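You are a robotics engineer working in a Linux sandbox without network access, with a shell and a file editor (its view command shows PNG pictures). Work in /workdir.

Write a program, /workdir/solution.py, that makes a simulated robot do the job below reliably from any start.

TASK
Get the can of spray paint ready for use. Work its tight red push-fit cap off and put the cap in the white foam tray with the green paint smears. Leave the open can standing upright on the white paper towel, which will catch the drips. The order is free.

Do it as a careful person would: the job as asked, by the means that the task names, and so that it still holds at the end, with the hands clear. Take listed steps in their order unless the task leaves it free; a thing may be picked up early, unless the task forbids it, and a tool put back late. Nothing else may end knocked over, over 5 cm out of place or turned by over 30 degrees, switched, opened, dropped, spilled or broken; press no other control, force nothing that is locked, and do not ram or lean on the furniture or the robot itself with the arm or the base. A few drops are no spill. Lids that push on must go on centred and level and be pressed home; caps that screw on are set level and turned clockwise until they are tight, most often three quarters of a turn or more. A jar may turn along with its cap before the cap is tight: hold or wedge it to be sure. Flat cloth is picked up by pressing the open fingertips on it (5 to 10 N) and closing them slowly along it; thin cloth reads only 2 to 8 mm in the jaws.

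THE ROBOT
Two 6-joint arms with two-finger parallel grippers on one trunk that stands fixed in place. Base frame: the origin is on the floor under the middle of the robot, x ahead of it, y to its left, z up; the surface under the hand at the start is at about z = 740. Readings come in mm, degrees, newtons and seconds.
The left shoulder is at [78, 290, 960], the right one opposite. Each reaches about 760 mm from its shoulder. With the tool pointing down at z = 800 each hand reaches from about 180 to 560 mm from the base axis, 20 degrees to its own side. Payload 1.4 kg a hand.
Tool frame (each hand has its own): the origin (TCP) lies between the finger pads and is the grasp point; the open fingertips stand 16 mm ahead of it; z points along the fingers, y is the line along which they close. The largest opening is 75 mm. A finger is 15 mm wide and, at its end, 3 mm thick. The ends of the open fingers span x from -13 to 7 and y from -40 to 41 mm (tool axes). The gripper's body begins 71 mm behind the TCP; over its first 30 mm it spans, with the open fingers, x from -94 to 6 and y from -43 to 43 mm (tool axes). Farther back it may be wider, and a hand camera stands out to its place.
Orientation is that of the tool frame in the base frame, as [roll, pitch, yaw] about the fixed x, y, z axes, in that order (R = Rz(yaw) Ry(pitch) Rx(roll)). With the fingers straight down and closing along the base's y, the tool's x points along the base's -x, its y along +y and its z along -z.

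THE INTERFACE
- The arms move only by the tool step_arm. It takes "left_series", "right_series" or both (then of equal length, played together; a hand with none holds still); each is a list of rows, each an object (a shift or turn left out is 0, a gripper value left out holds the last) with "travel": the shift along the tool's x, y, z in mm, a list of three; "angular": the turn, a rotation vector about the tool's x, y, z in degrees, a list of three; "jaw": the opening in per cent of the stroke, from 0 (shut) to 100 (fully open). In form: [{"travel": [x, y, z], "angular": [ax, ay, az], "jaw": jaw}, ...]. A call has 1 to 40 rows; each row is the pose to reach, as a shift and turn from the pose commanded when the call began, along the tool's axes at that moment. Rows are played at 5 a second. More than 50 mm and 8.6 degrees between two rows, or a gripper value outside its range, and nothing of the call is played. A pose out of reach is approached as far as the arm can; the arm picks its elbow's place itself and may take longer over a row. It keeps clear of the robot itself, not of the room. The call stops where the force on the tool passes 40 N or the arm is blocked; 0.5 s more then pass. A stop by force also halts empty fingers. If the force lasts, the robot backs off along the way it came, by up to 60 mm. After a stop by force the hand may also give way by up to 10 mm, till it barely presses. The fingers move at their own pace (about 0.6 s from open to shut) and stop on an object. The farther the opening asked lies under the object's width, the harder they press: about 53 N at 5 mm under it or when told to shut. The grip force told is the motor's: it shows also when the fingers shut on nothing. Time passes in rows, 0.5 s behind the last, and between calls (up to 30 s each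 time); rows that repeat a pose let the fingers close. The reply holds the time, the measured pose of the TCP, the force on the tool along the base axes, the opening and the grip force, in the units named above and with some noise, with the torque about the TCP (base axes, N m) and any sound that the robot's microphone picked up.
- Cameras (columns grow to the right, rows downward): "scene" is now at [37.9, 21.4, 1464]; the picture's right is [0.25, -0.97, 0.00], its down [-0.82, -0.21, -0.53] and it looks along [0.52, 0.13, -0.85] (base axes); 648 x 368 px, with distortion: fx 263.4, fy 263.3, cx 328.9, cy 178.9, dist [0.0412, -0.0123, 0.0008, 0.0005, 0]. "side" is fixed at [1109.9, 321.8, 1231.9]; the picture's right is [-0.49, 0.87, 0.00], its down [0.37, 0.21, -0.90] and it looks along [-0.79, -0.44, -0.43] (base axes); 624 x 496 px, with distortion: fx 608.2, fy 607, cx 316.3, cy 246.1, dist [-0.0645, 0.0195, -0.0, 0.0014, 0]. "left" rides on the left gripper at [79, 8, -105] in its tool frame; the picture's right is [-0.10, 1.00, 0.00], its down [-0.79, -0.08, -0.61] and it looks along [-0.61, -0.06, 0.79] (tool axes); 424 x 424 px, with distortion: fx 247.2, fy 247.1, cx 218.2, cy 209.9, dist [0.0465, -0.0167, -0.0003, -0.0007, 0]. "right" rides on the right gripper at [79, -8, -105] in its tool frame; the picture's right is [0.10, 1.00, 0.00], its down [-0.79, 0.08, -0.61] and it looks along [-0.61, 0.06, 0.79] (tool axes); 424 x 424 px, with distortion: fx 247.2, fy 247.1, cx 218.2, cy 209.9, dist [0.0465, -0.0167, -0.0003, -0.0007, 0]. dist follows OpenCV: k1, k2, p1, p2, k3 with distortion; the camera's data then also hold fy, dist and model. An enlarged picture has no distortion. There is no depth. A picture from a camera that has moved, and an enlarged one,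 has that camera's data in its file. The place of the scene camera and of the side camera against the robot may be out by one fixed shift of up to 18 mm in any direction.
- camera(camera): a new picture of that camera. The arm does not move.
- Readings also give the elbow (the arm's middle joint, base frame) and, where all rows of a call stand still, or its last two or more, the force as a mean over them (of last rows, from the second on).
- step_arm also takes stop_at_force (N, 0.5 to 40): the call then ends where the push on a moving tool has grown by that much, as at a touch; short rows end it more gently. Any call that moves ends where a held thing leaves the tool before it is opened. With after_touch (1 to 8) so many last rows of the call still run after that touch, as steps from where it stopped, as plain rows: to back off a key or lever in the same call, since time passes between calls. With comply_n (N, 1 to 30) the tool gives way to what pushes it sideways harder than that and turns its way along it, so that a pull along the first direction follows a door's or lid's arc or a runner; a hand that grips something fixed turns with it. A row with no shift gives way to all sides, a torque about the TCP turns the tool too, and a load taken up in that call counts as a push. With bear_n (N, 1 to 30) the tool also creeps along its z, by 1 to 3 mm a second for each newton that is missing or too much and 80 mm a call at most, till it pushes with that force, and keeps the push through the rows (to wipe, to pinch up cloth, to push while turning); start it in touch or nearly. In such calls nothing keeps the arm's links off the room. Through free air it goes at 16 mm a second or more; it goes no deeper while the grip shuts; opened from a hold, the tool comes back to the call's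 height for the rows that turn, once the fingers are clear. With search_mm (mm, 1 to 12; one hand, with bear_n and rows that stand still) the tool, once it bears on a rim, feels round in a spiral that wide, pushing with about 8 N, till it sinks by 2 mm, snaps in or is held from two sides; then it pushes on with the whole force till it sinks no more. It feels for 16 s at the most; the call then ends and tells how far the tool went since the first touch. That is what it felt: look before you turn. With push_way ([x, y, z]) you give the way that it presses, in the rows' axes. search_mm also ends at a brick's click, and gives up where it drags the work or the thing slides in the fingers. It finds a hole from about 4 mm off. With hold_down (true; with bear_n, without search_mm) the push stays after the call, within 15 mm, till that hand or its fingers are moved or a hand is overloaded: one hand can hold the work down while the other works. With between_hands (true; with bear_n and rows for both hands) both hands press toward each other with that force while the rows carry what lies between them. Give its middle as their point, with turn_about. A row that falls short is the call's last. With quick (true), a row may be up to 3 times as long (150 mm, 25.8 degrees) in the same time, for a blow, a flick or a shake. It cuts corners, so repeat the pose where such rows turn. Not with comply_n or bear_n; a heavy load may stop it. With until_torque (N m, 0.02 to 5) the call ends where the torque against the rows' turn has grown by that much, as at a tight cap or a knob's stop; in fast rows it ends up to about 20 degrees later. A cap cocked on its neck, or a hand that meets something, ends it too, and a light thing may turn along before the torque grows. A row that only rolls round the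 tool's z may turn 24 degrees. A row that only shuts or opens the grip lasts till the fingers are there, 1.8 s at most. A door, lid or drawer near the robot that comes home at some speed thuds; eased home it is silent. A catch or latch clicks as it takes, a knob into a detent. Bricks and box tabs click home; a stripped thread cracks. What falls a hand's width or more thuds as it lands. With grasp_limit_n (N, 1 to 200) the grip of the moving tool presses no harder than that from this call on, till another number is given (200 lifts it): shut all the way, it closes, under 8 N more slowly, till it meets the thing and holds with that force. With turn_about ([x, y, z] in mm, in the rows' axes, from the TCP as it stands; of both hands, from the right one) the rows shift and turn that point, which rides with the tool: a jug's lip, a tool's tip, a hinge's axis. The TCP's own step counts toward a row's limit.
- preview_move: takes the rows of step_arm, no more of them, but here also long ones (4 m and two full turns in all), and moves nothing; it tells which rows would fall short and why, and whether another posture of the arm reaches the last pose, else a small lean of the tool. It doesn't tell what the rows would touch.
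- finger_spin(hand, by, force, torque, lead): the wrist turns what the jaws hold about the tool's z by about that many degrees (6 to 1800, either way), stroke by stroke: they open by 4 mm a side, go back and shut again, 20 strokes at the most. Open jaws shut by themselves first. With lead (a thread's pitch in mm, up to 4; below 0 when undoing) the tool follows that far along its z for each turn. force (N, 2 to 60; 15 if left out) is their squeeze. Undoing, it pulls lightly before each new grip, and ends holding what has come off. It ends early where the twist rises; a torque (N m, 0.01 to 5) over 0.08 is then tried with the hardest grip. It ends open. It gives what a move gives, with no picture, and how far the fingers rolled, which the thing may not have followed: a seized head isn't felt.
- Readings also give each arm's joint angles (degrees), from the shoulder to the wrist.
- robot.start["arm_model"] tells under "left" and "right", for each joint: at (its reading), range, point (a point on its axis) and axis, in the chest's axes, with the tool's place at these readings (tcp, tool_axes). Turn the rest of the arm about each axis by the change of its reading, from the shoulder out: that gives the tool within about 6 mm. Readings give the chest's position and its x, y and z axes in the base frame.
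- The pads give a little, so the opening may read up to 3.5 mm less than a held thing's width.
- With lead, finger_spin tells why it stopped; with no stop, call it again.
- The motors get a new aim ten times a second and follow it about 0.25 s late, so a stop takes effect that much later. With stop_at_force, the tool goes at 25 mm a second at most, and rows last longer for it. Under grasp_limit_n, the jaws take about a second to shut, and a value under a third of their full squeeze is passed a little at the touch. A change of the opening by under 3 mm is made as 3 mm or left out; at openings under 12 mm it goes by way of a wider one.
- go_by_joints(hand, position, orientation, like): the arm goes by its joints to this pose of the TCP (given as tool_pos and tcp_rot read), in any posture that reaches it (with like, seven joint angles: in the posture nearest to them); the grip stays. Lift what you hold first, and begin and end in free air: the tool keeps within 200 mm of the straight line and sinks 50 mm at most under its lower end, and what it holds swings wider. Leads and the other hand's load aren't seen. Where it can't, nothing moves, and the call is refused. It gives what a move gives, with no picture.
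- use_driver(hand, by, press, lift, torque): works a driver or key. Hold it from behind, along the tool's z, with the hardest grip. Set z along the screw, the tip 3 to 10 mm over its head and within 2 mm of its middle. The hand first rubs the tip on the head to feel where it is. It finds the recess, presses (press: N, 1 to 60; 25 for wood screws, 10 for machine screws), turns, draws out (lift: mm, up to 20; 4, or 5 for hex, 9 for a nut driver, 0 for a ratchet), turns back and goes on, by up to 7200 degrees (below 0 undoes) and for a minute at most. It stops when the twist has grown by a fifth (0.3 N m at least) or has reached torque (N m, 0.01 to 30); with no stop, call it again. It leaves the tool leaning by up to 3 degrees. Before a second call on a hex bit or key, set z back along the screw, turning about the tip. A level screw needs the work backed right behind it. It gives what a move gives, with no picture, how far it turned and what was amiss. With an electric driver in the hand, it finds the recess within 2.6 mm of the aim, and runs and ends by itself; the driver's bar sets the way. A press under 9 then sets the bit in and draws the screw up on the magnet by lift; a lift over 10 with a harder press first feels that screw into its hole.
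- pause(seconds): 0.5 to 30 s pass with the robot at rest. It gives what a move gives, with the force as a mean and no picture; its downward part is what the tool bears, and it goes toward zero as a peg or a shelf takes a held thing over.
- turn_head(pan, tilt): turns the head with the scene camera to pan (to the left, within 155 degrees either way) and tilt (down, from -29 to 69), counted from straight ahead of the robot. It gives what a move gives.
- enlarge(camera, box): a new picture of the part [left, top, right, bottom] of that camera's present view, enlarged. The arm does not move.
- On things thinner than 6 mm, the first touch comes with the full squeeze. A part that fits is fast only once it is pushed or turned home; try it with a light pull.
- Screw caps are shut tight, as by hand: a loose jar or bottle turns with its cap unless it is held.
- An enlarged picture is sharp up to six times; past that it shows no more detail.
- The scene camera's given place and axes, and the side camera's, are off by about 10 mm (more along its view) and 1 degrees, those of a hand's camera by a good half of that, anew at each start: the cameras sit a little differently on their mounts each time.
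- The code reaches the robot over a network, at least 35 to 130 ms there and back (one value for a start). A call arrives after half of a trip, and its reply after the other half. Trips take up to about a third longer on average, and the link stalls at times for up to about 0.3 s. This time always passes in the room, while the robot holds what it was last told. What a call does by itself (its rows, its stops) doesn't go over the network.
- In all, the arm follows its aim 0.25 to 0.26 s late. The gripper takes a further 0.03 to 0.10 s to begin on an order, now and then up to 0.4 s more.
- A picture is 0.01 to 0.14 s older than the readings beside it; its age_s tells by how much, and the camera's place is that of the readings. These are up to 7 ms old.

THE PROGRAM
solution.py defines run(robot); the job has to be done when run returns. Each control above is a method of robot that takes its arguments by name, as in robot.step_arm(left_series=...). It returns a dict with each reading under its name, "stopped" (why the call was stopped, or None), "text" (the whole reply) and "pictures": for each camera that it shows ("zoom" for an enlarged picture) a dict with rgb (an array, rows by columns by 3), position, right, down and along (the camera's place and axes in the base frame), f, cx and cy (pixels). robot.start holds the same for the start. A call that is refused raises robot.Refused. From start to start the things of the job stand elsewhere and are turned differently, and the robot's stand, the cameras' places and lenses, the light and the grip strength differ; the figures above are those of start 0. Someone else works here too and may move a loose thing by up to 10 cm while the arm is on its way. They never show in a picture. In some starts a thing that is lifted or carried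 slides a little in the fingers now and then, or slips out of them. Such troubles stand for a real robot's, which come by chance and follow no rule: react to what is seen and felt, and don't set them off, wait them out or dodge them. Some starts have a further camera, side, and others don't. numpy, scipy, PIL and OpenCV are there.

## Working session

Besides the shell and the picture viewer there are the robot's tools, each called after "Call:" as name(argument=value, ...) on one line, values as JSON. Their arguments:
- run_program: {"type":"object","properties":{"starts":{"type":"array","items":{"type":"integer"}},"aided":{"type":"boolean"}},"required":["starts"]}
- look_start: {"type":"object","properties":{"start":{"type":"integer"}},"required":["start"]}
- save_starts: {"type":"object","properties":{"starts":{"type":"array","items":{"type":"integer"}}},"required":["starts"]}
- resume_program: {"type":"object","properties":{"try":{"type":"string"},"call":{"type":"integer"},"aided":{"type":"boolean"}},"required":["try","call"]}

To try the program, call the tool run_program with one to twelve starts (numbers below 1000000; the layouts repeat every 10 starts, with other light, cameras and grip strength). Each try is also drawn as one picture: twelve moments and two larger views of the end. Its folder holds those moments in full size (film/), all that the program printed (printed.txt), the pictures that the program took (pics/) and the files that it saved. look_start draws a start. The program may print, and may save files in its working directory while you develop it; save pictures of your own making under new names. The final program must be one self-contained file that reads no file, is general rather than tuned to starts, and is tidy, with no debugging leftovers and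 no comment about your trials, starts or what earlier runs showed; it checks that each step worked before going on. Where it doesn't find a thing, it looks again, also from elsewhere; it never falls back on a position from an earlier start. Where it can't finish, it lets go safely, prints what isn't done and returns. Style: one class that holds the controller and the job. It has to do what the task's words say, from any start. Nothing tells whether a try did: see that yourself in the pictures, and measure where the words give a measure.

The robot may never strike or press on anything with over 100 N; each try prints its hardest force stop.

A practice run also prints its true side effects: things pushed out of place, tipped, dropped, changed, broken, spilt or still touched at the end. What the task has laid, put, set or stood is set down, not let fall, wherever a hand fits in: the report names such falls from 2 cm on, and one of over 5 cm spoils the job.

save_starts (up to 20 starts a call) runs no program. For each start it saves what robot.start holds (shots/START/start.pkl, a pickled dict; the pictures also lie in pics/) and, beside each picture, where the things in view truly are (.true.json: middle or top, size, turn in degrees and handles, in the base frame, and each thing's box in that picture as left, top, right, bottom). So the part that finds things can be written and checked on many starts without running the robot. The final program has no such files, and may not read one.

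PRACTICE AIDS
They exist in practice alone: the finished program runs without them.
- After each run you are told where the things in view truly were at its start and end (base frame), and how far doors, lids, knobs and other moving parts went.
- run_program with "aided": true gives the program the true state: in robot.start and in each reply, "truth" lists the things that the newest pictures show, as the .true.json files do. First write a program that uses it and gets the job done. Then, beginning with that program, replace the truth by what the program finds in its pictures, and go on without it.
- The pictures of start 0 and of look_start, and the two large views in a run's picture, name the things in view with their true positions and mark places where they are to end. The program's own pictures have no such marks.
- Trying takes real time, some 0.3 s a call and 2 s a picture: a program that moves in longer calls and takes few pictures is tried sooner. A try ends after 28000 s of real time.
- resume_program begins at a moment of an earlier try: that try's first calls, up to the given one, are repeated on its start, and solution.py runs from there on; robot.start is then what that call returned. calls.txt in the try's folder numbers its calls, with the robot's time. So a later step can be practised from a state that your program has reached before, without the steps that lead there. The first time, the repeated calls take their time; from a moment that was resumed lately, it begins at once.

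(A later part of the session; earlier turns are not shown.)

```bash
cd /workdir; python3 summ.py runs/023_start* | grep -v "   end\|# again t.* \[-\?[0-4]\.[0-9], -\?[0-4]\.[0-9], " | cut -c1-200
```

```text
== runs/023_start22
   28 move_can [494  52 830] tilt 1
   30 move_can [495  53 830] tilt 0
   73 put_can [13  2 90] tilt 3
   75 put_can [18  6 89] tilt 0
   87 put_cap/set_down/set_jaw  tray moved [ 3 -6  0]
   87 put_cap [ 0  0 20] tilt 2
   89 put_cap [-1  0 19] tilt 0
   93 survey  tray moved [-7  9  0]
   # on cap [-2.2, -0.7]
   # on can [20.3, -10.7]
== runs/023_start23
   29 move_can [498 128 831] tilt 2
   31 move_can [500 132 830] tilt 0
   # SETBACK the left hand can't reach its place
   # SETBACK the left hand can't reach its place
   # SETBACK the left hand can't reach its place
== runs/023_start24
   28 move_can [495  32 831] tilt 2
   30 move_can [497  33 830] tilt 0
   73 put_can [ 4 -1 91] tilt 3
   75 put_can [ 8  1 89] tilt 0
   87 put_cap/set_down/set_jaw  tray moved [ 3 -8  0]
   87 put_cap [ 3  0 20] tilt 2
   89 put_cap [ 1  1 19] tilt 0
   93 survey  tray moved [-4  5  0]
   # on cap [0.9, -2.4]
   # on can [9.2, -10.3]
== runs/023_start25
   28 move_can [491  34 831] tilt 2
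   30 move_can [494  37 830] tilt 0
   73 put_can [ 7  4 90] tilt 3
   75 put_can [10  6 89] tilt 0
   87 put_cap/set_down/set_jaw  tray moved [ 4 -8  0]
   87 put_cap [ 1  4 20] tilt 2
   89 put_cap [ 0  3 19] tilt 0
   # on cap [1.9, -0.2]
   # on can [13.0, -5.1]
== runs/023_start26
   34 move_can/set_down/set_jaw  tray moved [2 1 5]
   34 move_can [484  25 773] tilt 90
   36 move_can/set_down/set_jaw  tray moved [ 4 -1  8]
   36 move_can [467  16 773] tilt 90
   37 park t 52.6    heard:thud, thud
   40 survey  tray moved [ -2   0 -13]
   40 survey can moved [-6 -3  0] 90
   # SETBACK can't find the can
   # SETBACK can't find the can
   # SETBACK can't find the can
== runs/023_start27
   29 move_can [513  77 830] tilt 1
   31 move_can [514  77 830] tilt 1
   74 put_can [-16 -12  91] tilt 6
   76 put_can [-5 -5 88] tilt 0
   88 put_cap/set_down/set_jaw  tray moved [ 5 -8  0]
   88 put_cap [ 3  5 20] tilt 2
   90 put_cap [ 2  4 19] tilt 0
   94 survey  tray moved [-7  8  0]
   # on cap [2.5, -1.3]
   # on can [-4.7, -4.6]
== runs/023_start28
   27 move_can [502  40 831] tilt 2
   29 move_can [505  42 830] tilt 0
   73 put_can [-8  0 89] tilt 1
   75 put_can [-8  0 89] tilt 0
   86 put_cap/set_down/set_jaw  tray moved [ 5 -7  0]
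   86 put_cap [-6  5 21] tilt 3
   88 put_cap [-7  6 19] tilt 0
   # on cap [-2.0, 8.0]
   # on can [-2.8, 0.1]
== runs/023_start29
   27 move_can [491  31 830] tilt 2
   29 move_can [493  33 830] tilt 0
   70 put_can/set_down/set_jaw towel moved [ 51 -16   7]
   70 put_can [-47  21  82] tilt 3
   72 put_can [-50  22  81] tilt 1
   83 put_cap/set_down/set_jaw  tray moved [ 4 -6  0]
   83 put_cap [11  9 21] tilt 5
   85 put_cap [10  5 19] tilt 0
   89 survey  tray moved [-4  6  0]
   # on cap [9.4, -6.4]
   # on can [298.5, -152.3]
   114 move_can [ 394 -164  886] tilt 3
   116 move_can [ 397 -163  884] tilt 0
   # on cap [8.2, -8.9]
   # on can [-32.9, 19.3]
== runs/023_start30
   27 move_can [517  49 831] tilt 3
   29 move_can [520  52 830] tilt 0
   72 put_can [ 2  3 90] tilt 3
   74 put_can [ 7  6 89] tilt 0
   86 put_cap/set_down/set_jaw  tray moved [ 6 -9  0]
   86 put_cap [-3  7 20] tilt 2
   88 put_cap [ 0  6 19] tilt 0
   # on cap [3.9, 1.8]
   # on can [12.4, -4.2]
== runs/023_start31
   29 move_can [474  54 830] tilt 1
   31 move_can [476  55 830] tilt 0
   73 put_can [-1  3 89] tilt 1
   75 put_can [-8 -9 88] tilt 0
   86 put_cap/set_down/set_jaw  tray moved [ 3 -7  0]
   86 put_cap [ 8  3 19] tilt 2
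   88 put_cap [ 8  3 19] tilt 0
   # on cap [-1.0, -5.3]
   # on can [-11.0, -4.2]
```

```bash
cd /workdir && wc -l src/*.py dev.py summ.py && cat src/0head.py src/1motion.py
```

```text
   83 src/0head.py
   93 src/1motion.py
  230 src/2vision.py
  142 src/3scene.py
  207 src/4job.py
   47 dev.py
   21 summ.py
  823 total
"""Uncap a can of spray paint: the cap goes in the foam tray, the can on the paper towel."""
import cv2
import numpy as np
from scipy.optimize import least_squares
from scipy.spatial.transform import Rotation

UP = np.array([0.0, 0.0, 1.0])
TABLE = 740.0
BASE = {"left": np.array([60.0, 300.0, TABLE]), "right": np.array([60.0, -300.0, TABLE])}
SIDE = {"left": 1, "right": -1}

# The can, in mm above its foot.
RADIUS, SEAM, CAP_TOP, CAP_ROUND, CAP_TAPER = 32.9, 146.5, 199.0, 4.5, 0.6
CAP_HEIGHT = 51.0
TRAY, TRAY_RIM, TOWEL = np.array([192.0, 132.0]), 22.0, np.array([172.0, 122.0])

# The table's map: x and y of each cell.
CELL = 3.0
MAP = np.stack(np.meshgrid(np.arange(130, 1000, CELL), np.arange(-480, 480, CELL), indexing="ij"), -1)

# Straight edges of the right hand's shut fingers that its camera sees against the room (tool frame),
# the finger that each belongs to, and the side of it that faces the room. The left hand is a mirror image.
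FINGER_EDGES = np.array([[[7.1, -2.3, 17.4], [7.1, -7.4, -11.6]], [[7.3, -6.9, -11.6], [7.2, -21.8, -47.0]],
                         [[-2.1, 0.1, 16.8], [-39.4, -1.7, -25.0]], [[6.9, 2.3, 14.6], [6.8, 6.9, -10.4]],
                         [[6.9, 6.3, -10.8], [7.0, 23.8, -52.3]], [[-4.3, -0.7, 14.5], [-41.5, 1.3, -26.3]]])
FINGER_SIDE = np.array([-1, -1, -1, 1, 1, 1])
FINGER_FACE = np.array([1, 1, -1, -1, -1, 1])


def unit(v):
    return v / np.linalg.norm(v, axis=-1, keepdims=True)


def turn(vector):
    """Rotation matrix of a rotation vector in degrees."""
    return Rotation.from_rotvec(vector, degrees=True).as_matrix()


def heading(azimuth):
    return np.array([np.cos(np.radians(azimuth)), np.sin(np.radians(azimuth)), 0.0])


def tool_axes(azimuth, pitch, up=UP):
    """Tool axes for fingers that point along azimuth, pitch degrees down, and close at right angles to up."""
    y = unit(np.cross(up, heading(azimuth)))
    z = np.cos(np.radians(pitch)) * np.cross(y, up) - np.sin(np.radians(pitch)) * up
    return np.column_stack([np.cross(y, z), y, z])


def soft(miss):
    """A residual whose square grows only slowly for outliers."""
    return np.sign(miss) * np.sqrt(np.log1p(np.square(miss)))


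def grid(*ranges):
    """All combinations of values from -limit to limit, for each (limit, step)."""
    axes = [step * np.arange(-(limit // step), limit // step + 1) for limit, step in ranges]
    return np.stack(np.meshgrid(*axes, indexing="ij"), -1).reshape(-1, len(axes))


def sample(image, uv):
    """Bilinear samples of a grey or colour image."""
    flat = uv.reshape(-1, 2)
    padded = np.zeros((len(flat) // 1000 + 1, 1000, 2), np.float32)
    padded.reshape(-1, 2)[:len(flat)] = flat
    values = cv2.remap(image, padded, None, cv2.INTER_LINEAR, borderMode=cv2.BORDER_REPLICATE)
    return values.reshape(-1, *image.shape[2:])[:len(flat)].reshape(uv.shape[:-1] + image.shape[2:])


def azimuth_of(v):
    return np.degrees(np.arctan2(v[1], v[0]))


def apart(a, b):
    """Distance on the table's plane."""
    return np.linalg.norm(np.asarray(a)[..., :2] - np.asarray(b)[..., :2], axis=-1)


class Setback(Exception):
    """A step did not work out; the job goes on from a fresh look."""


class SprayCanJob:
    def __init__(self, robot):
        self.robot = robot
        self.now = robot.start
        self.mount = {"left": np.zeros(6), "right": np.zeros(6)}
        self.load = {"left": None, "right": None}
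        self.aim = {}
        self.bias = {}
        self.grip = {}
        self.low = set()
        self.parked = set()
        self.seen = {}

    # ---------------------------------------------------------------- readings and moves

    def call(self, control, **arguments):
        reply = getattr(self.robot, control)(**arguments)
        if "left_tool_pos" in reply:
            self.now = reply
        return reply

    def pose(self, hand):
        axes = Rotation.from_euler("xyz", self.now[hand + "_tcp_rot"], degrees=True).as_matrix()
        return np.array(self.now[hand + "_tool_pos"], float), axes

    def gap(self, hand):
        return self.now[hand + "_finger_gap"]

    def force(self, hand):
        return np.array(self.now[hand + "_contact_force"], float)

    def from_tool(self, hand, points):
        position, axes = self.pose(hand)
        return position + np.asarray(points, float) @ axes.T

    def picture(self, camera):
        return self.call("camera", camera=camera)["pictures"][camera]

    def move(self, paths, speed=150.0):
        """Move hands along straight legs through {hand: [(position, axes), ...]}, easing in and out of each."""
        stations = {}
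        for hand, path in paths.items():
            here, own = self.pose(hand)
            # Rows count along the commanded axes, which a load keeps apart from the measured ones.
            aim = self.aim.get(hand, own) if self.gap(hand) < 71 else own
            steps = [[position - here, Rotation.from_matrix(axes @ own.T).as_rotvec(degrees=True)]
                     for position, axes in path]
            stations[hand] = np.vstack([np.zeros((1, 2, 3)), steps @ aim])
            self.aim[hand] = path[-1][1] @ own.T @ aim
        lengths = np.linalg.norm(np.diff(list(stations.values()), axis=1), axis=-1).max(0)
        counts = np.ceil(5 * (lengths / [speed, min(speed / 4, 25)]).max(1)) + 1
        counts = np.maximum(counts * min(1, 38 / counts.sum()), 1).astype(int)
        series = {hand + "_series": [] for hand in paths}
        for hand, points in stations.items():
            for start, end, count in zip(points, points[1:], counts):
                for share in np.arange(1, count + 1) / count:
                    travel, angular = start + (end - start) * (share - 0.6 * np.sin(2 * np.pi * share) / (2 * np.pi))
                    series[hand + "_series"].append({"travel": travel.tolist(), "angular": angular.tolist()})
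        self.parked -= set(paths)
        stopped = self.call("step_arm", **series)["stopped"]
        if stopped:
            self.aim = {hand: aim for hand, aim in self.aim.items() if hand not in paths}
        return stopped

    def follow(self, hand, path, speed=150.0):
        """Move one hand through free air."""
        stopped = self.move({hand: path}, speed)
        self.check_load(hand)
        if stopped:
            raise Setback(f"the {hand} hand was stopped: {stopped}")

    def go(self, hand, position, axes, speed=150.0, within=np.inf):
        """Move one hand to a pose, and correct until it is within that many mm of it."""
        for _ in range(3):
            self.follow(hand, [(position, axes)], speed)
            miss = np.linalg.norm(self.pose(hand)[0] - position)
            if miss < within:
                break
        if miss > 40:
            raise Setback(f"the {hand} hand can't reach its place")

    def check_load(self, hand):
        thing = self.load[hand]
        if thing and not 45 < self.gap(hand) < 71:
            self.load[hand] = None
            raise Setback(f"the {thing} has left the {hand} hand")

    def shift(self, hand, by, **options):
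        position, axes = self.pose(hand)
        self.go(hand, position + by, axes, **options)

    def set_jaw(self, hand, jaw, **options):
        return self.call("step_arm", **{hand + "_series": [{"jaw": jaw}] * 3}, **options)
```

```bash
cd /workdir && cat src/2vision.py src/3scene.py
```

```text
    # ---------------------------------------------------------------- cameras

    @staticmethod
    def as_view(picture):
        rgb = cv2.GaussianBlur(picture["rgb"].astype(np.float32), (0, 0), 0.7)
        return {"rgb": rgb, "red": rgb[..., 0] - rgb[..., 1:].mean(2), "free": np.ones(rgb.shape[:2], np.uint8),
                "at": np.array(picture["position"], float),
                "axes": np.column_stack([picture["right"], picture["down"], picture["along"]]),
                "f": np.array([picture["f"], picture.get("fy", picture["f"])]),
                "c": np.array([picture["cx"], picture["cy"]]), "dist": np.array(picture.get("dist", np.zeros(5)), float)}

    @staticmethod
    def shifted(view, mount):
        """The view with its camera shifted and turned along its own axes."""
        return dict(view, at=view["at"] + view["axes"] @ mount[:3], axes=view["axes"] @ turn(mount[3:]))

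    @staticmethod
    def project(view, points):
        local = (np.asarray(points, float) - view["at"]) @ view["axes"]
        x, y = np.moveaxis(np.clip(local[..., :2] / np.maximum(local[..., 2:], 1e-3), -1.6, 1.6), -1, 0)
        k1, k2, p1, p2, k3 = view["dist"]
        r = x * x + y * y
        gain = 1 + r * (k1 + r * (k2 + r * k3))
        return view["c"] + view["f"] * np.stack([x * gain + 2 * p1 * x * y + p2 * (r + 2 * x * x),
                                                 y * gain + 2 * p2 * x * y + p1 * (r + 2 * y * y)], -1)

    @staticmethod
    def at_height(view, pixel, z):
        """The point at height z that a pixel shows."""
        matrix = np.array([[view["f"][0], 0, view["c"][0]], [0, view["f"][1], view["c"][1]], [0, 0, 1]])
        x, y = cv2.undistortPoints(np.array([[pixel]], float), matrix, view["dist"])[0, 0]
        ray = view["axes"] @ [x, y, 1]
        return view["at"] + ray * (z - view["at"][2]) / min(ray[2], -1e-3)

    @staticmethod
    def in_sight(view, uv):
        """Which pixels lie in the picture and are not hidden by the hand."""
        rows, columns = view["free"].shape
        u, v = np.moveaxis(np.rint(uv).astype(int), -1, 0)
        inside = (u > 2) & (v > 2) & (u < columns - 3) & (v < rows - 3)
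        return inside & (view["free"][v.clip(0, rows - 1), u.clip(0, columns - 1)] > 0)

    def hand_view(self, hand, picture):
        """A hand camera's view, corrected for its mount, with the hand itself masked out."""
        view = self.shifted(self.as_view(picture), self.mount[hand])
        edges = self.project(view, self.finger_points(hand, np.array([0.0, 1.0])))
        rail = self.project(view, self.from_tool(hand, [[7, -90, -52], [7, 90, -52]]))
        hidden = np.zeros_like(view["free"])
        for outline in (edges[:3].reshape(-1, 2), edges[3:].reshape(-1, 2), rail):
            hull = cv2.convexHull(np.vstack([outline, outline + [0, 500]]).astype(np.int32))
            cv2.fillConvexPoly(hidden, hull, 1)
        view["free"] = 1 - cv2.dilate(hidden, np.ones((11, 11), np.uint8))
        return view

    def finger_points(self, hand, along):
        points = FINGER_EDGES[:, :1] + (FINGER_EDGES[:, 1:] - FINGER_EDGES[:, :1]) * along[:, None]
        points[..., 1] += FINGER_SIDE[:, None] * self.gap(hand) / 2
        return self.from_tool(hand, points * [1, 1 if hand == "right" else -1, 1])

    @staticmethod
    def peaks(strength, offsets):
        """Place and height of the peak in each row of edge strengths, favouring peaks near the middle."""
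        best = np.argmax(np.sqrt(np.maximum(strength, 0)) * np.exp(-0.5 * (offsets / offsets[-1]) ** 2), -1)
        rows = np.arange(len(strength))
        for _ in range(4):
            near = np.clip(best[:, None] + [-1, 0, 1], 0, len(offsets) - 1)
            best = near[rows, np.argmax(strength[rows[:, None], near], 1)]
        height = strength[rows, best]
        weight = np.maximum(strength - 0.7 * height[:, None], 0) * (np.abs(offsets - offsets[best, None]) < 1.6)
        inner = (best > 0) & (best < len(offsets) - 1)
        return (weight * offsets).sum(1) / (weight.sum(1) + 1e-9), height * inner

    def fit_mount(self, hand, picture):
        """How a hand camera sits on its mount, from the open fingers' outline, and the share of it that fits."""
        view = self.as_view(picture)
        grey = np.log(view["rgb"].mean(2) + 10)
        points = self.finger_points(hand, np.linspace(0.15, 0.85, 12))
        step = unit(np.gradient(self.project(view, points), axis=1))
        face = FINGER_FACE[:, None, None] * (1 if hand == "right" else -1)
        normal = (np.stack([-step[..., 1], step[..., 0]], -1) * face).reshape(-1, 2)
        points = points.reshape(-1, 3)
        shifts = grid((12, 1.5), (12, 1.5), (24, 3))
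        uv = self.project(view, points - (shifts @ view["axes"].T)[:, None])
        contrast = sample(grey, uv + 2 * normal) - sample(grey, uv - 2 * normal)
        mount = np.r_[shifts[np.argmax(np.sqrt(np.clip(contrast, 0, 0.5)).sum(1))], 0, 0, 0]
        for reach in (5, 3, 2):
            uv = self.project(self.shifted(view, mount), points)
            offsets = np.arange(-reach, reach + 0.1, 0.25)
            line = uv[:, None] + offsets[:, None] * normal[:, None]
            rise = sample(view["rgb"], line + normal[:, None]) - sample(view["rgb"], line - normal[:, None])
            offset, height = self.peaks(np.abs(rise.mean(2)), offsets)
            edge, found = uv + offset[:, None] * normal, height > 5

            def misfit(m):
                miss = ((edge - self.project(self.shifted(view, m), points)) * normal).sum(1)
                return np.r_[found * soft(miss / 0.5), m / [5, 5, 10, 0.4, 0.4, 0.4]]

            result = least_squares(misfit, mount)
            mount = result.x
        return mount, np.mean(found & (np.abs(result.fun[:len(points)]) < 1.5))

    # ---------------------------------------------------------------- the can and the cap in a picture

    @staticmethod
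    def outline(eye, foot, axis, part):
        """Points on the outline of the "capped" can, the "open" can or the loose "cap", their outward normals,
        and their kind: 0 the edge of something red, 1 any edge, 2 the seam."""
        rise = (eye - foot) @ axis
        toward = eye - foot - rise * axis
        distance = max(np.linalg.norm(toward), 1e-6)
        toward = toward / distance
        across = np.cross(axis, toward)
        points, normals, kinds = [], [], []

        def add(angle, radius, z, lean, kind):
            angle, radius, z, lean, kind = np.broadcast_arrays(angle, radius, z, lean, kind)
            radius = radius - CAP_TAPER * np.clip(z - (0 if part == "cap" else SEAM), 0, None) / CAP_HEIGHT
            out = np.cos(angle)[:, None] * toward + np.sin(angle)[:, None] * across
            points.append(foot + radius[:, None] * out + z[:, None] * axis)
            normals.append(np.cos(lean)[:, None] * out + np.sin(lean)[:, None] * axis)
            kinds.append(kind)

        def add_rim(z, rounding, way, kind):
            angle = np.radians(np.arange(-176, 180, 8))
            a, b = RADIUS - rounding - distance * np.cos(angle), way * (z - rise) - rounding
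            spread = np.arccos(np.clip(-rounding / np.hypot(a, b), -1, 1))
            for lean in (np.arctan2(b, a) + spread, np.arctan2(b, a) - spread):
                lean = lean % (2 * np.pi)
                on = lean < np.pi / 2
                add(angle[on], RADIUS - rounding * (1 - np.cos(lean[on])),
                    z - way * rounding * (1 - np.sin(lean[on])), way * lean[on], kind)

        top = {"capped": CAP_TOP, "open": SEAM, "cap": CAP_HEIGHT}[part]
        side = np.arccos(min(RADIUS / distance, 1))
        z = np.arange(5, top - 6, 3.0)
        for angle in (side, -side):
            add(angle, RADIUS, z, 0.0, ((z < SEAM - 14) & (part != "cap")).astype(int))
        add_rim(0.0, 1.5, -1, int(part != "cap"))
        if part != "open":
            add_rim(top, CAP_ROUND, 1, 0)
        if part != "cap":
            add(np.linspace(-0.75, 0.75, 16) * side, RADIUS, SEAM, np.pi / 2, 2 if part == "capped" else 0)
        return np.vstack(points), np.vstack(normals), np.concatenate(kinds)

    def outline_in(self, view, foot, axis, part):
        points, normals, kinds = self.outline(view["at"], foot, axis, part)
        uv = self.project(view, points)
        rays = unit(points - view["at"])
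        along = self.project(view, points + np.cross(normals, rays)) - uv
        normal = unit(np.column_stack([-along[:, 1], along[:, 0]]) + 1e-12)
        normal *= np.sign(((self.project(view, points + normals) - uv) * normal).sum(1))[:, None]
        return points, normal, kinds

    def edge_strength(self, view, uv, normal, kinds, span):
        """How much the picture looks like the outline at these pixels; the last axis of uv but one runs along it."""
        strength = np.zeros(uv.shape[:-1])
        for kind in range(3):
            at, step = uv[..., kinds == kind, :], span * normal[kinds == kind]
            if kind == 0:
                value = sample(view["red"], at - step) - sample(view["red"], at + step)
            elif kind == 1:
                value = np.abs(sample(view["rgb"], at - step) - sample(view["rgb"], at + step)).max(-1)
            else:
                value = np.minimum(sample(view["red"], at - 2 * step), sample(view["red"], at + 2 * step))
                value = value - sample(view["red"], at)
            strength[..., kinds == kind] = value
        return np.maximum(strength, 0) * self.in_sight(view, uv)

    def fit_can(self, view, foot, axis, part, spread, lean):
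        """Fit the outline to the picture, within about spread mm (across, up, away) and lean degrees of a guess.
        Gives the foot, the axis and the share of the visible outline that lies on edges."""
        height = {"capped": 165.0, "open": 130.0, "cap": 25.0}[part]
        pivot = foot + height * axis
        pixel = np.linalg.norm(pivot - view["at"]) / view["f"][0]
        across = unit(np.cross(pivot - view["at"], axis))
        ways = np.array([across, axis, np.cross(axis, across)])
        limit = np.maximum(np.r_[spread, lean, lean], 0.1)

        def placed(x):
            new_axis = turn(x[3:] @ ways[[2, 0]]) @ axis
            return pivot + x[:3] @ ways - height * new_axis, new_axis

        def moved(points, x, dx):
            spin = np.radians(dx[..., 3:] @ ways[[2, 0]])[..., None, :]
            return points + (dx[..., :3] @ ways)[..., None, :] + np.cross(spin, points - pivot - x[:3] @ ways)

        def scores(x, steps, span):
            points, normal, kinds = (a[::2] for a in self.outline_in(view, *placed(x), part))
            uv = self.project(view, moved(points, x, steps))
            strength = np.sqrt(self.edge_strength(view, uv, normal, kinds, span).clip(0, 50) / 50)
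            weight = np.array([1.0, 0.4, 1.5])[kinds]
            unseen = ~self.in_sight(view, uv)
            return (strength + 0.5 * unseen) @ weight / weight.sum() - 0.02 * (((x + steps) / limit) ** 2).sum(1)

        def refine(x):
            for reach in (4, 3, 2, 2):
                points, normal, kinds = self.outline_in(view, *placed(x), part)
                uv = self.project(view, points)
                offsets = np.arange(-reach, reach + 0.1, 0.25)
                strength = self.edge_strength(view, uv + offsets[:, None, None] * normal, normal, kinds, 1.0)
                offset, strong = self.peaks(strength.T, offsets)
                seen = self.in_sight(view, uv)
                edge, found = uv + offset[:, None] * normal, seen & (strong > 6)

                def misfit(dx):
                    miss = ((edge - self.project(view, moved(points, x, dx))) * normal).sum(1)
                    return np.r_[found * soft(miss / 0.7), 2 * (x + dx) / limit]

                result = least_squares(misfit, np.zeros(5), max_nfev=15)
                x = x + result.x
            good = found & (np.abs(result.fun[:len(points)]) < soft(1.7))
            red = seen & (kinds != 1)
            return x, (good.sum() / max(seen.sum(), 50) + (good & red).sum() / max(red.sum(), 12)) / 2

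        random = np.random.default_rng(0)
        starts = random.uniform(-1, 1, (20000, 5)) * limit
        starts = starts[np.argsort(-scores(np.zeros(5), starts, 5.0))]
        width = np.minimum([4 * pixel, 5 * pixel, 10 * pixel, 3, 5], limit)
        fits = []
        while len(fits) < 6 and len(starts):
            x = starts[0]
            starts = starts[np.abs((starts - x)[:, :3] / width[:3]).max(1) > 1.2]
            for span, scale in ((3.0, 1.0), (2.0, 0.5), (1.5, 0.25)):
                steps = random.normal(size=(1200, 5)) * width * scale
                steps[0] = 0
                x = x + steps[np.argmax(scores(x, steps, span))]
            fits.append(refine(x))
        x, quality = max(fits, key=lambda fit: fit[1] + scores(fit[0], np.zeros((1, 5)), 1.5)[0])
        return (*placed(x), quality)

    # ---------------------------------------------------------------- the table in the scene camera

    def scene_view(self):
        """The scene camera's view, with the arms masked out."""
        view = self.as_view(self.picture("scene"))
        for hand in BASE:
            elbow = np.array(self.now[hand + "_elbow"])
            wrist, palm = self.from_tool(hand, [[-44, 0, -235], [-30, 0, -40]])
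            crook = elbow + 55 * unit(np.cross(wrist - elbow, np.cross(UP, wrist - BASE[hand])))
            joints = np.array([BASE[hand] + 220 * UP, elbow, crook, wrist, palm])
            for point in np.linspace(joints[:-1], joints[1:], 12).reshape(-1, 3):
                radius = 52 * view["f"][0] / max((point - view["at"]) @ view["axes"][:, 2], 150)
                cv2.circle(view["free"], np.rint(self.project(view, point)).astype(int).tolist(), int(radius), 0, -1)
        return view

    def from_above(self, view, z):
        """The view redrawn on the grid of the table's map at height z, and which cells it shows."""
        uv = self.project(view, np.dstack([MAP, np.full(MAP.shape[:2], z)]))
        return sample(view["rgb"], uv), self.in_sight(view, uv)

    def find_white(self, view, kind):
        """The score, middle and axes of the "tray" or the "towel": a white rectangle with or without green on it."""
        size, z = {"tray": (TRAY, TABLE + TRAY_RIM), "towel": (TOWEL, TABLE + 4)}[kind]
        rgb, seen = self.from_above(view, z)
        level = np.percentile(rgb.min(2)[seen], 97)
        white = np.clip((np.minimum(rgb[..., 0], rgb[..., 2]) / level - 0.3) / 0.3, 0, 1) * seen
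        green = ((rgb[..., 1] > 1.25 * rgb[..., 2]) & (rgb[..., 1] > 1.08 * rgb[..., 0]) & seen).astype(np.float32)
        white, seen = white.astype(np.float32), seen.astype(np.float32)
        near = apart(MAP, self.seen[kind]["middle"]) < 150 if kind in self.seen else 1
        cells = grid((129, CELL), (129, CELL))
        best = 0, None, None

        def share(image, mask):
            kernel = (mask / mask.sum()).reshape(int(len(mask) ** 0.5), -1).astype(np.float32)
            return cv2.filter2D(image, -1, kernel) / np.maximum(cv2.filter2D(seen, -1, kernel), 0.7)

        for yaw in range(0, 180, 5):
            axes = np.array([heading(yaw), heading(yaw + 90)])
            beyond = (np.abs(cells @ axes[:, :2].T) - size / 2).max(1)
            score = share(white, (beyond < -3) & (beyond > -15)) - share(white, (beyond > 3) & (beyond < 15))
            score *= near
            smears = share(green, beyond < -25)
            if kind == "tray":
                score *= np.clip(smears / 0.03, 0, 1) * np.clip(1.6 * share(np.maximum(white, green), beyond < 0), 0, 1)
            else:
                score *= np.clip(1.2 - smears / 0.05, 0, 1) * np.clip(1.6 * share(white, beyond < 0), 0, 1)
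            if score.max() > best[0]:
                weight = np.maximum(score - 0.92 * score.max(), 0)
                weight *= np.linalg.norm(MAP - MAP.reshape(-1, 2)[score.argmax()], axis=2) < 20
                best = score.max(), np.r_[np.tensordot(weight, MAP) / weight.sum(), TABLE], axes
        return best

    @staticmethod
    def red_patches(view):
        """Middles and sizes, in pixels, of the bright red patches of a picture."""
        rgb = view["rgb"]
        red = (rgb[..., 0] > 1.9 * rgb[..., 1:].max(2)) & (view["red"] > 45) & (view["free"] > 0)
        red = cv2.morphologyEx(red.astype(np.uint8), cv2.MORPH_CLOSE, np.ones((3, 3), np.uint8))
        _, _, stats, middles = cv2.connectedComponentsWithStats(red)
        return sorted(zip(middles[1:], stats[1:, cv2.CC_STAT_AREA]), key=lambda patch: -patch[1])

    def close_up(self, view, point, half):
        """An enlarged view of the scene camera, half mm round a point."""
        u, v = self.project(view, point)
        reach = half * view["f"][0] / np.linalg.norm(point - view["at"])
        rows, columns = view["free"].shape
        box = np.clip([u - 1.2 * reach, v - reach, u + 1.2 * reach, v + reach], 0, [columns, rows] * 2)
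        return self.as_view(self.call("enlarge", camera="scene", box=box.astype(int).tolist())["pictures"]["zoom"])

    def find_red(self, view):
        """The can and the loose cap, each as its part, foot and axis."""
        found = {}
        for pixel, area in self.red_patches(view)[:5]:
            point = self.at_height(view, pixel, TABLE + 80)
            area *= (np.linalg.norm(point - view["at"]) / view["f"][0]) ** 2
            if area < 150 or not (100 < point[0] < 1100 and abs(point[1]) < 560):
                continue
            zoom, fits = self.close_up(view, point, 150), []
            for part, z in (("capped", 175), ("open", 135), ("cap", 35)):
                guess = self.at_height(view, pixel, TABLE + z) - z * UP
                foot, axis, quality = self.fit_can(zoom, guess, UP, part, (25, 20, 35), 0)
                foot = self.at_height(zoom, self.project(zoom, foot), TABLE)
                fits.append({"part": part, "foot": foot, "axis": axis, "quality": quality})
            self.debug(fits)
            fit = max(fits, key=lambda fit: fit["quality"])
            name = "cap" if fit["part"] == "cap" else "can"
            if fit["quality"] > max(0.6, found.get(name, {}).get("quality", 0)):
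                found[name] = fit
            if fit["part"] == "capped" and "can" in found:
                break
        return found

    def survey(self):
        """Look the table over with the hands out of the way."""
        for pan, tilt in ((0, 55), (-15, 48), (15, 62)):
            self.call("turn_head", pan=pan, tilt=tilt)
            view = self.scene_view()
            found = dict(self.find_red(view), view=view)
            for kind in ("tray", "towel"):
                score, middle, axes = self.find_white(view, kind)
                self.debug(kind, score, middle)
                if score > 0.4:
                    found[kind] = {"middle": middle, "axes": axes}
            self.seen = found
            if {"can", "tray", "towel"} <= set(found):
                return
        raise Setback("can't find the " + " and the ".join({"can", "tray", "towel"} - set(self.seen)))

    def look_again(self, kind):
        """Find the tray or the towel afresh: it may have been moved since the survey."""
        for _ in range(3):
            score, middle, axes = self.find_white(self.scene_view(), kind)
            self.debug("again", kind, score, middle - self.seen[kind]["middle"])
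            if score > 0.4:
                self.seen[kind] = {"middle": middle, "axes": axes}
                return
        raise Setback(f"can't find the {kind}")

    def room_map(self):
        """For each cell of the map, how far the bare blue table or sheet reaches round it, the can aside."""
        view, can = self.seen["view"], self.seen["can"]
        rgb, seen = self.from_above(view, TABLE)
        bare = (seen & (rgb[..., 2] > 1.25 * rgb[..., 0])).astype(np.uint8)
        bare = cv2.morphologyEx(bare, cv2.MORPH_CLOSE, np.ones((11, 11), np.uint8))
        outline = self.project(view, self.outline(view["at"], can["foot"], can["axis"], can["part"])[0])
        cells = np.array([self.at_height(view, pixel, TABLE)[:2] for pixel in outline]) - MAP[0, 0]
        hull = cv2.convexHull((cells[:, ::-1] / CELL).astype(np.int32))
        cv2.fillConvexPoly(bare, hull, 1)
        cv2.polylines(bare, [hull], True, 1, 5)
        return CELL * cv2.distanceTransform(bare, cv2.DIST_L2, 5)

    def work_spot(self):
        """A free place where the hands can face each other, with room for the camera under the right one."""
        room = self.room_map()
        camera_room = np.minimum(*(np.roll(room, int(behind / CELL), axis=1) for behind in (115, 145)))
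        x, y = MAP[..., 0], MAP[..., 1]
        score = np.minimum(room, 90) + 0.7 * np.minimum(camera_room, 45) - 0.1 * apart(MAP, [490, 40])
        score -= 3 * np.maximum(np.maximum(x - 512, 400 - x), 0) + 3 * np.maximum(np.maximum(y - 125, -20 - y), 0)
        stay = apart(MAP, self.seen["can"]["foot"]) < CELL
        best = np.unravel_index(np.argmax(score + 30 * stay), score.shape)
        return np.r_[MAP[best], TABLE]
```

```bash
cd /workdir && cat src/4job.py dev.py summ.py
```

```text
    # ---------------------------------------------------------------- taking and setting down

    def park(self, hand):
        """Open a hand, back it away from whatever it stood at and put it out of the scene camera's way."""
        if hand in self.parked:
            return
        if self.load[hand]:
            self.set_down(hand)
        if self.gap(hand) < 73:
            self.set_jaw(hand, 100)
        position, axes = self.pose(hand)
        if hand in self.low:
            back = -axes[:, 2] * [1, 1, 0] + UP * max(-axes[2, 2], 0.55)
            self.move({hand: [(position + 100 * unit(back), axes)]}, speed=70)
            self.low.discard(hand)
            position = self.pose(hand)[0]
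        if position[2] < 980:
            self.move({hand: [(np.r_[position[:2], 1000], axes)]})
        self.move({hand: [(np.array([280, 430 * SIDE[hand], 1030]), tool_axes(20 * SIDE[hand], 80))]})
        self.parked.add(hand)

    def calibrate(self, hand):
        for _ in range(3):
            mount, quality = self.fit_mount(hand, self.picture(hand))
            self.debug("mount", mount, quality)
            if quality > 0.7:
                self.mount[hand] = mount
                return
            position, axes = self.pose(hand)
            self.go(hand, position, axes @ turn([0, 0, 20]))

    def take(self, hand, thing, azimuth, pitch, height):
        """Close in on the can or the cap under the hand camera's guidance, and grip it height mm over its foot."""
        foot, axis = thing["foot"], thing["axis"]
        far = (min(210, apart(foot, BASE[hand]) - 270), 110, 25 - pitch) if pitch < 30 else (170, 90, 0)
        for back, up, nod in (far, (130, 55, 0), (85, 25, 0), (50, 13, 0)):
            axes = tool_axes(azimuth, pitch + nod, axis)
            goal = foot + (height + up) * axis - back * np.cross(axes[:, 1], axis)
            self.go(hand, goal, axes, speed=150 if back > 150 else 70)
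            self.low.add(hand)
            view = self.hand_view(hand, self.picture(hand))
            spread, lean = ((50, 45, 45), 9) if back > 150 else ((35, 25, 30), 6) if back > 100 else ((16, 14, 16), 4)
            foot, axis, quality = self.fit_can(view, foot, axis, thing["part"], spread, lean)
            self.debug("fit", back, foot + height * axis, np.degrees(axis[:2]), quality)
            if quality < 0.68:
                raise Setback(f"the {hand} camera has lost sight of the {thing['part']} can")
        axes = tool_axes(azimuth, pitch, axis)
        goal = foot + height * axis
        self.go(hand, goal - 28 * np.cross(axes[:, 1], axis) + 6 * axis, axes, speed=40)
        self.go(hand, goal, axes, speed=40, within=4.5)
        self.debug("left over", axes.T @ (goal - self.pose(hand)[0]))
        self.set_jaw(hand, 0)
        if not 58 < self.gap(hand) < 69:
            raise Setback(f"the {hand} hand has missed its grip")
        self.grip[hand] = {"height": height, "pitch": pitch, "azimuth": azimuth, "goal": goal}
        aslant = abs(azimuth - azimuth_of(foot - BASE[hand]))
        if aslant < self.bias.get(hand, {}).get("aslant", 180) + 10:
            self.bias[hand] = {"aslant": aslant, "shift": goal - height * UP - thing["foot"],
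                               "plumb": turn(-azimuth * UP) @ axis}
        self.debug("bias", goal - height * UP - thing["foot"], np.degrees(turn(-azimuth * UP) @ axis)[:2])

    def plumb_axes(self, hand):
        """The tool axes that hold the load upright."""
        grip = self.grip[hand]
        return tool_axes(grip["azimuth"], grip["pitch"], turn(grip["azimuth"] * UP) @ self.bias[hand]["plumb"])

    @staticmethod
    def against_sag(hand, position, axes, sag):
        """The pose to command so that a hand that sags by so many mm under the can comes to this one."""
        out = unit((position - BASE[hand]) * [1, 1, 0])
        return position + sag * UP + 14 * out, turn(9 * np.cross(out, UP)) @ axes

    def carry(self, hand, place, clear):
        """Bring the load clear mm over a place that the scene camera has given."""
        grip = self.grip[hand]
        grip["azimuth"] = azimuth_of(place - BASE[hand])
        grip["goal"] = goal = place + self.bias[hand]["shift"] + (grip["height"] + clear) * UP
        position, axes = self.pose(hand)
        plumb = self.plumb_axes(hand)
        if self.load[hand] == "cap":
            path = [(np.r_[goal[:2], max(goal[2], position[2])], plumb), (goal, plumb)]
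        elif grip.get("aloft"):
            path = [(position + 20 * UP, axes), (goal + 27 * UP, plumb), (goal, plumb)]
        else:
            # The arm lags least behind its command on the way down, so the call ends that way.
            sag = 0.11 * apart(position, BASE[hand])
            path = [self.against_sag(hand, position, axes, sag), self.against_sag(hand, position, axes, sag + clear),
                    self.against_sag(hand, goal, plumb, 70), self.against_sag(hand, goal, plumb, 43)]
        grip["aloft"] = True
        self.follow(hand, path, speed=90)

    def set_down(self, hand):
        """Lower the load until the hand stops following and the table has taken its weight, and let go."""
        z = self.pose(hand)[0][2]
        x, y, _ = self.grip[hand]["goal"]
        weight = 10 if self.load[hand] == "cap" else 26
        lag, followed = 0.0, False
        for _ in range(30):
            self.go(hand, np.array([x, y, z - 10]), self.plumb_axes(hand), speed=50)
            sunk, z = z - self.pose(hand)[0][2], self.pose(hand)[0][2]
            lag = 0.0 if sunk > 5 else lag + 10 - sunk
            followed = followed or sunk > 5
            if lag > weight + (0 if followed else 10):
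                break
        self.debug("down", lag, followed)
        self.set_jaw(hand, 100)
        self.load[hand] = None

    # ---------------------------------------------------------------- the steps of the job

    def move_can(self, place):
        can = self.seen["can"]
        reach = {hand: max(apart(can["foot"], base), apart(place, base)) for hand, base in BASE.items()}
        hand = "right" if reach["right"] < max(755, reach["left"]) else "left"
        pitch = np.interp(apart(can["foot"], BASE[hand]), [440, 520, 700, 750], [24, 14, 14, 8])
        self.take(hand, can, azimuth_of(can["foot"] - BASE[hand]), pitch, 108)
        self.load[hand] = can["part"]
        self.carry(hand, place, 38)
        self.set_down(hand)

    def uncap(self):
        """Hold the can on the table with the right hand, and rock the cap up and off with the left."""
        can = self.seen["can"]
        self.take("right", can, 90, 14, 100)
        self.take("left", can, -90, 48, 178)
        start = self.pose("left")[0] - self.pose("right")[0]

        def risen():
            return (self.pose("left")[0] - self.pose("right")[0] - start)[2]

        for angle in range(6, 14):
            (cap, cap_axes), (body, body_axes) = self.pose("left"), self.pose("right")
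            rock = turn(angle * heading(90))
            self.move({"left": [(cap + 5 * UP, rock @ cap_axes), (cap + 10 * UP, rock.T @ cap_axes),
                                (cap + 10 * UP, cap_axes)], "right": [(body - 4 * UP, body_axes)] * 3}, speed=100)
            if risen() > 18 or "pop" in self.now.get("heard", ""):
                break
        else:
            raise Setback("the cap has not come off")
        self.shift("left", (55 - risen()) * UP, speed=50, within=8)
        if risen() < 42 or min(self.gap("left"), self.gap("right")) < 55:
            raise Setback("the cap is not clear of the can")
        self.load = {"left": "cap", "right": "open"}
        self.grip["left"]["height"] -= SEAM
        self.carry("left", can["foot"] + [60, 105, 0], 42)

    def towel_place(self):
        towel = self.seen["towel"]
        away = towel["middle"] - BASE["right"]
        along = towel["axes"][0] * np.sign(towel["axes"][0] @ away)
        return towel["middle"] - along * np.clip(np.linalg.norm(away) - 720, 0, 30)

    def put_can(self):
        self.carry("right", self.seen["can"]["foot"], 38)
        self.look_again("towel")
        self.carry("right", self.towel_place(), 38)
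        self.set_down("right")

    def put_cap(self):
        self.park("right")
        self.look_again("tray")
        self.carry("left", self.seen["tray"]["middle"], 45)
        self.set_down("left")

    def lies_on(self, name, support, slack):
        if name not in self.seen:
            return False
        support = self.seen[support]
        self.debug("on", name, support["axes"] @ (self.seen[name]["foot"] - support["middle"]))
        return np.all(np.abs(support["axes"] @ (self.seen[name]["foot"] - support["middle"])) < slack)

    def next_step(self):
        """Do what is due next; True when all is done."""
        if self.load["right"] == "open":
            return self.put_can()
        if self.load["left"] == "cap":
            return self.put_cap()
        for hand in BASE:
            self.park(hand)
        self.survey()
        can = self.seen["can"]
        if can["part"] == "capped":
            spot = self.work_spot()
            self.debug("spot", spot)
            return self.move_can(spot) if apart(spot, can["foot"]) > 10 else self.uncap()
        self.lies_on("cap", "tray", [50, 25])
        if not self.lies_on("can", "towel", [58, 33]):
            return self.move_can(self.towel_place())
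        return True

    def run(self):
        for hand in BASE:
            self.park(hand)
            self.calibrate(hand)
        setbacks = 0
        for _ in range(12):
            try:
                if self.next_step():
                    return
            except Setback as setback:
                self.debug("SETBACK", setback)
                setbacks += 1
                if setbacks > 2:
                    break
        for hand in BASE:
            self.park(hand)
        print("not done")


import pickle, sys, traceback
np.set_printoptions(precision=1, suppress=True, linewidth=220)
class Dev(SprayCanJob):
    def __init__(s, robot):
        s.log=[('start',robot.start)]; s.truth={}; s.tag=''; s.out=open('dev.txt','w'); s.n=0; s.side0=robot.start['pictures'].get('side')
        s.note(robot.start)
        super().__init__(robot)
    def note(s,r):
        for t in r.get('truth') or []: s.truth[t['name']]=t
    def say(s,*a): print(*a,file=s.out,flush=True)
    def debug(s,*a):
        def f(x):
            if isinstance(x,dict): return {k:f(v) for k,v in x.items()}
            if isinstance(x,list): return [f(v) for v in x]
            if isinstance(x,np.ndarray): return x.round(1).tolist()
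            return round(float(x),2) if isinstance(x,(float,np.floating)) else x
        s.say('   #',*[f(x) for x in a])
    def call(s,control,**a):
        fr=sys._getframe(1); names=[]
        while fr: names.append(fr.f_code.co_name); fr=fr.f_back
        s.tag='/'.join(n for n in names[::-1] if n in STEPS)
        r=super().call(control,**a); s.n+=1; s.note(r); s.log.append((s.tag,r))
        if 'left_tool_pos' in r and control!='turn_head':
            hs=[h for h in('left','right') if h+'_series' in a or a.get('hand')==h]
            s.say(s.n,s.tag,'t',r['t'],*['| %s %s %s F%s g%.1f/%.0f'%(h[0].upper(),np.array(r[h+'_tool_pos']),np.array(r[h+'_tcp_rot']).round(),np.array(r[h+'_contact_force']).round(),r[h+'_finger_gap'],r[h+'_gripper_force']) for h in hs],r['stopped'] or '',*[k+':'+str(v) for k,v in r.items() if k not in s.log[0][1] and 'joints allow' not in k and 'mean' not in k and 'stop' not in k])
        elif r.get('truth'): s.say(s.n,s.tag,control,a.get('camera'),[(t['name'][-5:],[int(c) for c in t['centre']],t.get('tilt')) for t in r['truth'] if t['name'] in('lid','spray can','white foam tray','stained paper towel')])
        return r
    def peek(s,P,half=200):
        k=s.side0
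        if k is None: return
        v=s.as_view(k); u=s.project(v,P); h=half*k['f']/np.linalg.norm(np.array(P)-v['at']); H,W=k['rgb'].shape[:2]
        s.call('enlarge',camera='side',box=[int(max(0,u[0]-h*1.3)),int(max(0,u[1]-h)),int(min(W,u[0]+h*1.3)),int(min(H,u[1]+h))])
    def set_jaw(s,hand,jaw,**o):
        if PEEK and jaw and s.load[hand]: s.peek(s.pose(hand)[0]-[0,0,40])
        r=super().set_jaw(hand,jaw,**o)
        if PEEK: s.peek(s.pose(hand)[0]-[0,0,40])
        return r
    def dump(s): pickle.dump(s.log,open('log.pkl','wb'))
STEPS={n for n in dir(SprayCanJob) if n[0]!='_'}-{'call','move','go','follow','shift','run','next_step','picture','close_up'}
PEEK=True
def run(robot):
    J=Dev(robot)
    try: J.run()
    except Exception: J.say(traceback.format_exc()); raise
    finally: J.dump()
import re,sys,glob,os,numpy as np
for run in sys.argv[1:]:
    print('==',run); prev={}; last=None
    for l in open(run+'/dev.txt'):
        l=l.rstrip()
        if 'SETBACK' in l or 'Error' in l or '# on' in l or '# again' in l or 'gap jump' in l: print('  ',l.strip()[:200])
        m=re.search(r'# fit (\d+) .* ([\d.]+)$',l)
        if m and float(m[2])<0.8: print('   low',last[:40],m[1],m[2])
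        if ('heard' in l and 'heard:pop' not in l) or 'stopped' in l or 'left the' in l: print('  ',l.split('|')[0],re.sub(r'.*g[\d.]+/\d+','',l)[:160])
        m=re.search(r'^(\d+) (\S*) (?:camera|enlarge|turn_head) \S+ (\[.*\])',l)
        if m:
            T={n:(np.array(c),t) for n,c,t in eval(m[3])}
            for n in(' tray','towel'):
                if n in T and n in prev and np.linalg.norm(T[n][0]-prev[n][0])>5: print('  ',m[1],m[2],n,'moved',T[n][0]-prev[n][0])
            if 'y can' in T and 'y can' in prev and ('take' in m[2] or 'survey' in m[2]) and np.linalg.norm(T['y can'][0]-prev['y can'][0])>6: print('  ',m[1],m[2],'can moved',T['y can'][0]-prev['y can'][0],T['y can'][1])
            if 'set_down' in m[2]:
                n='lid' if 'put_cap' in m[2] else 'y can'; ref={'put_cap':' tray','put_can':'towel'}.get(m[2].split('/')[0])
                if n in T: print('  ',m[1],m[2].split('/')[0],T[n][0]-(T.get(ref,prev.get(ref))[0] if ref else 0),'tilt',T[n][1])
            prev.update(T)
        if l[0]!=' ': last=l
    print('   end',last.split('[')[0],{k:(v[0].tolist(),v[1]) for k,v in prev.items()})
```

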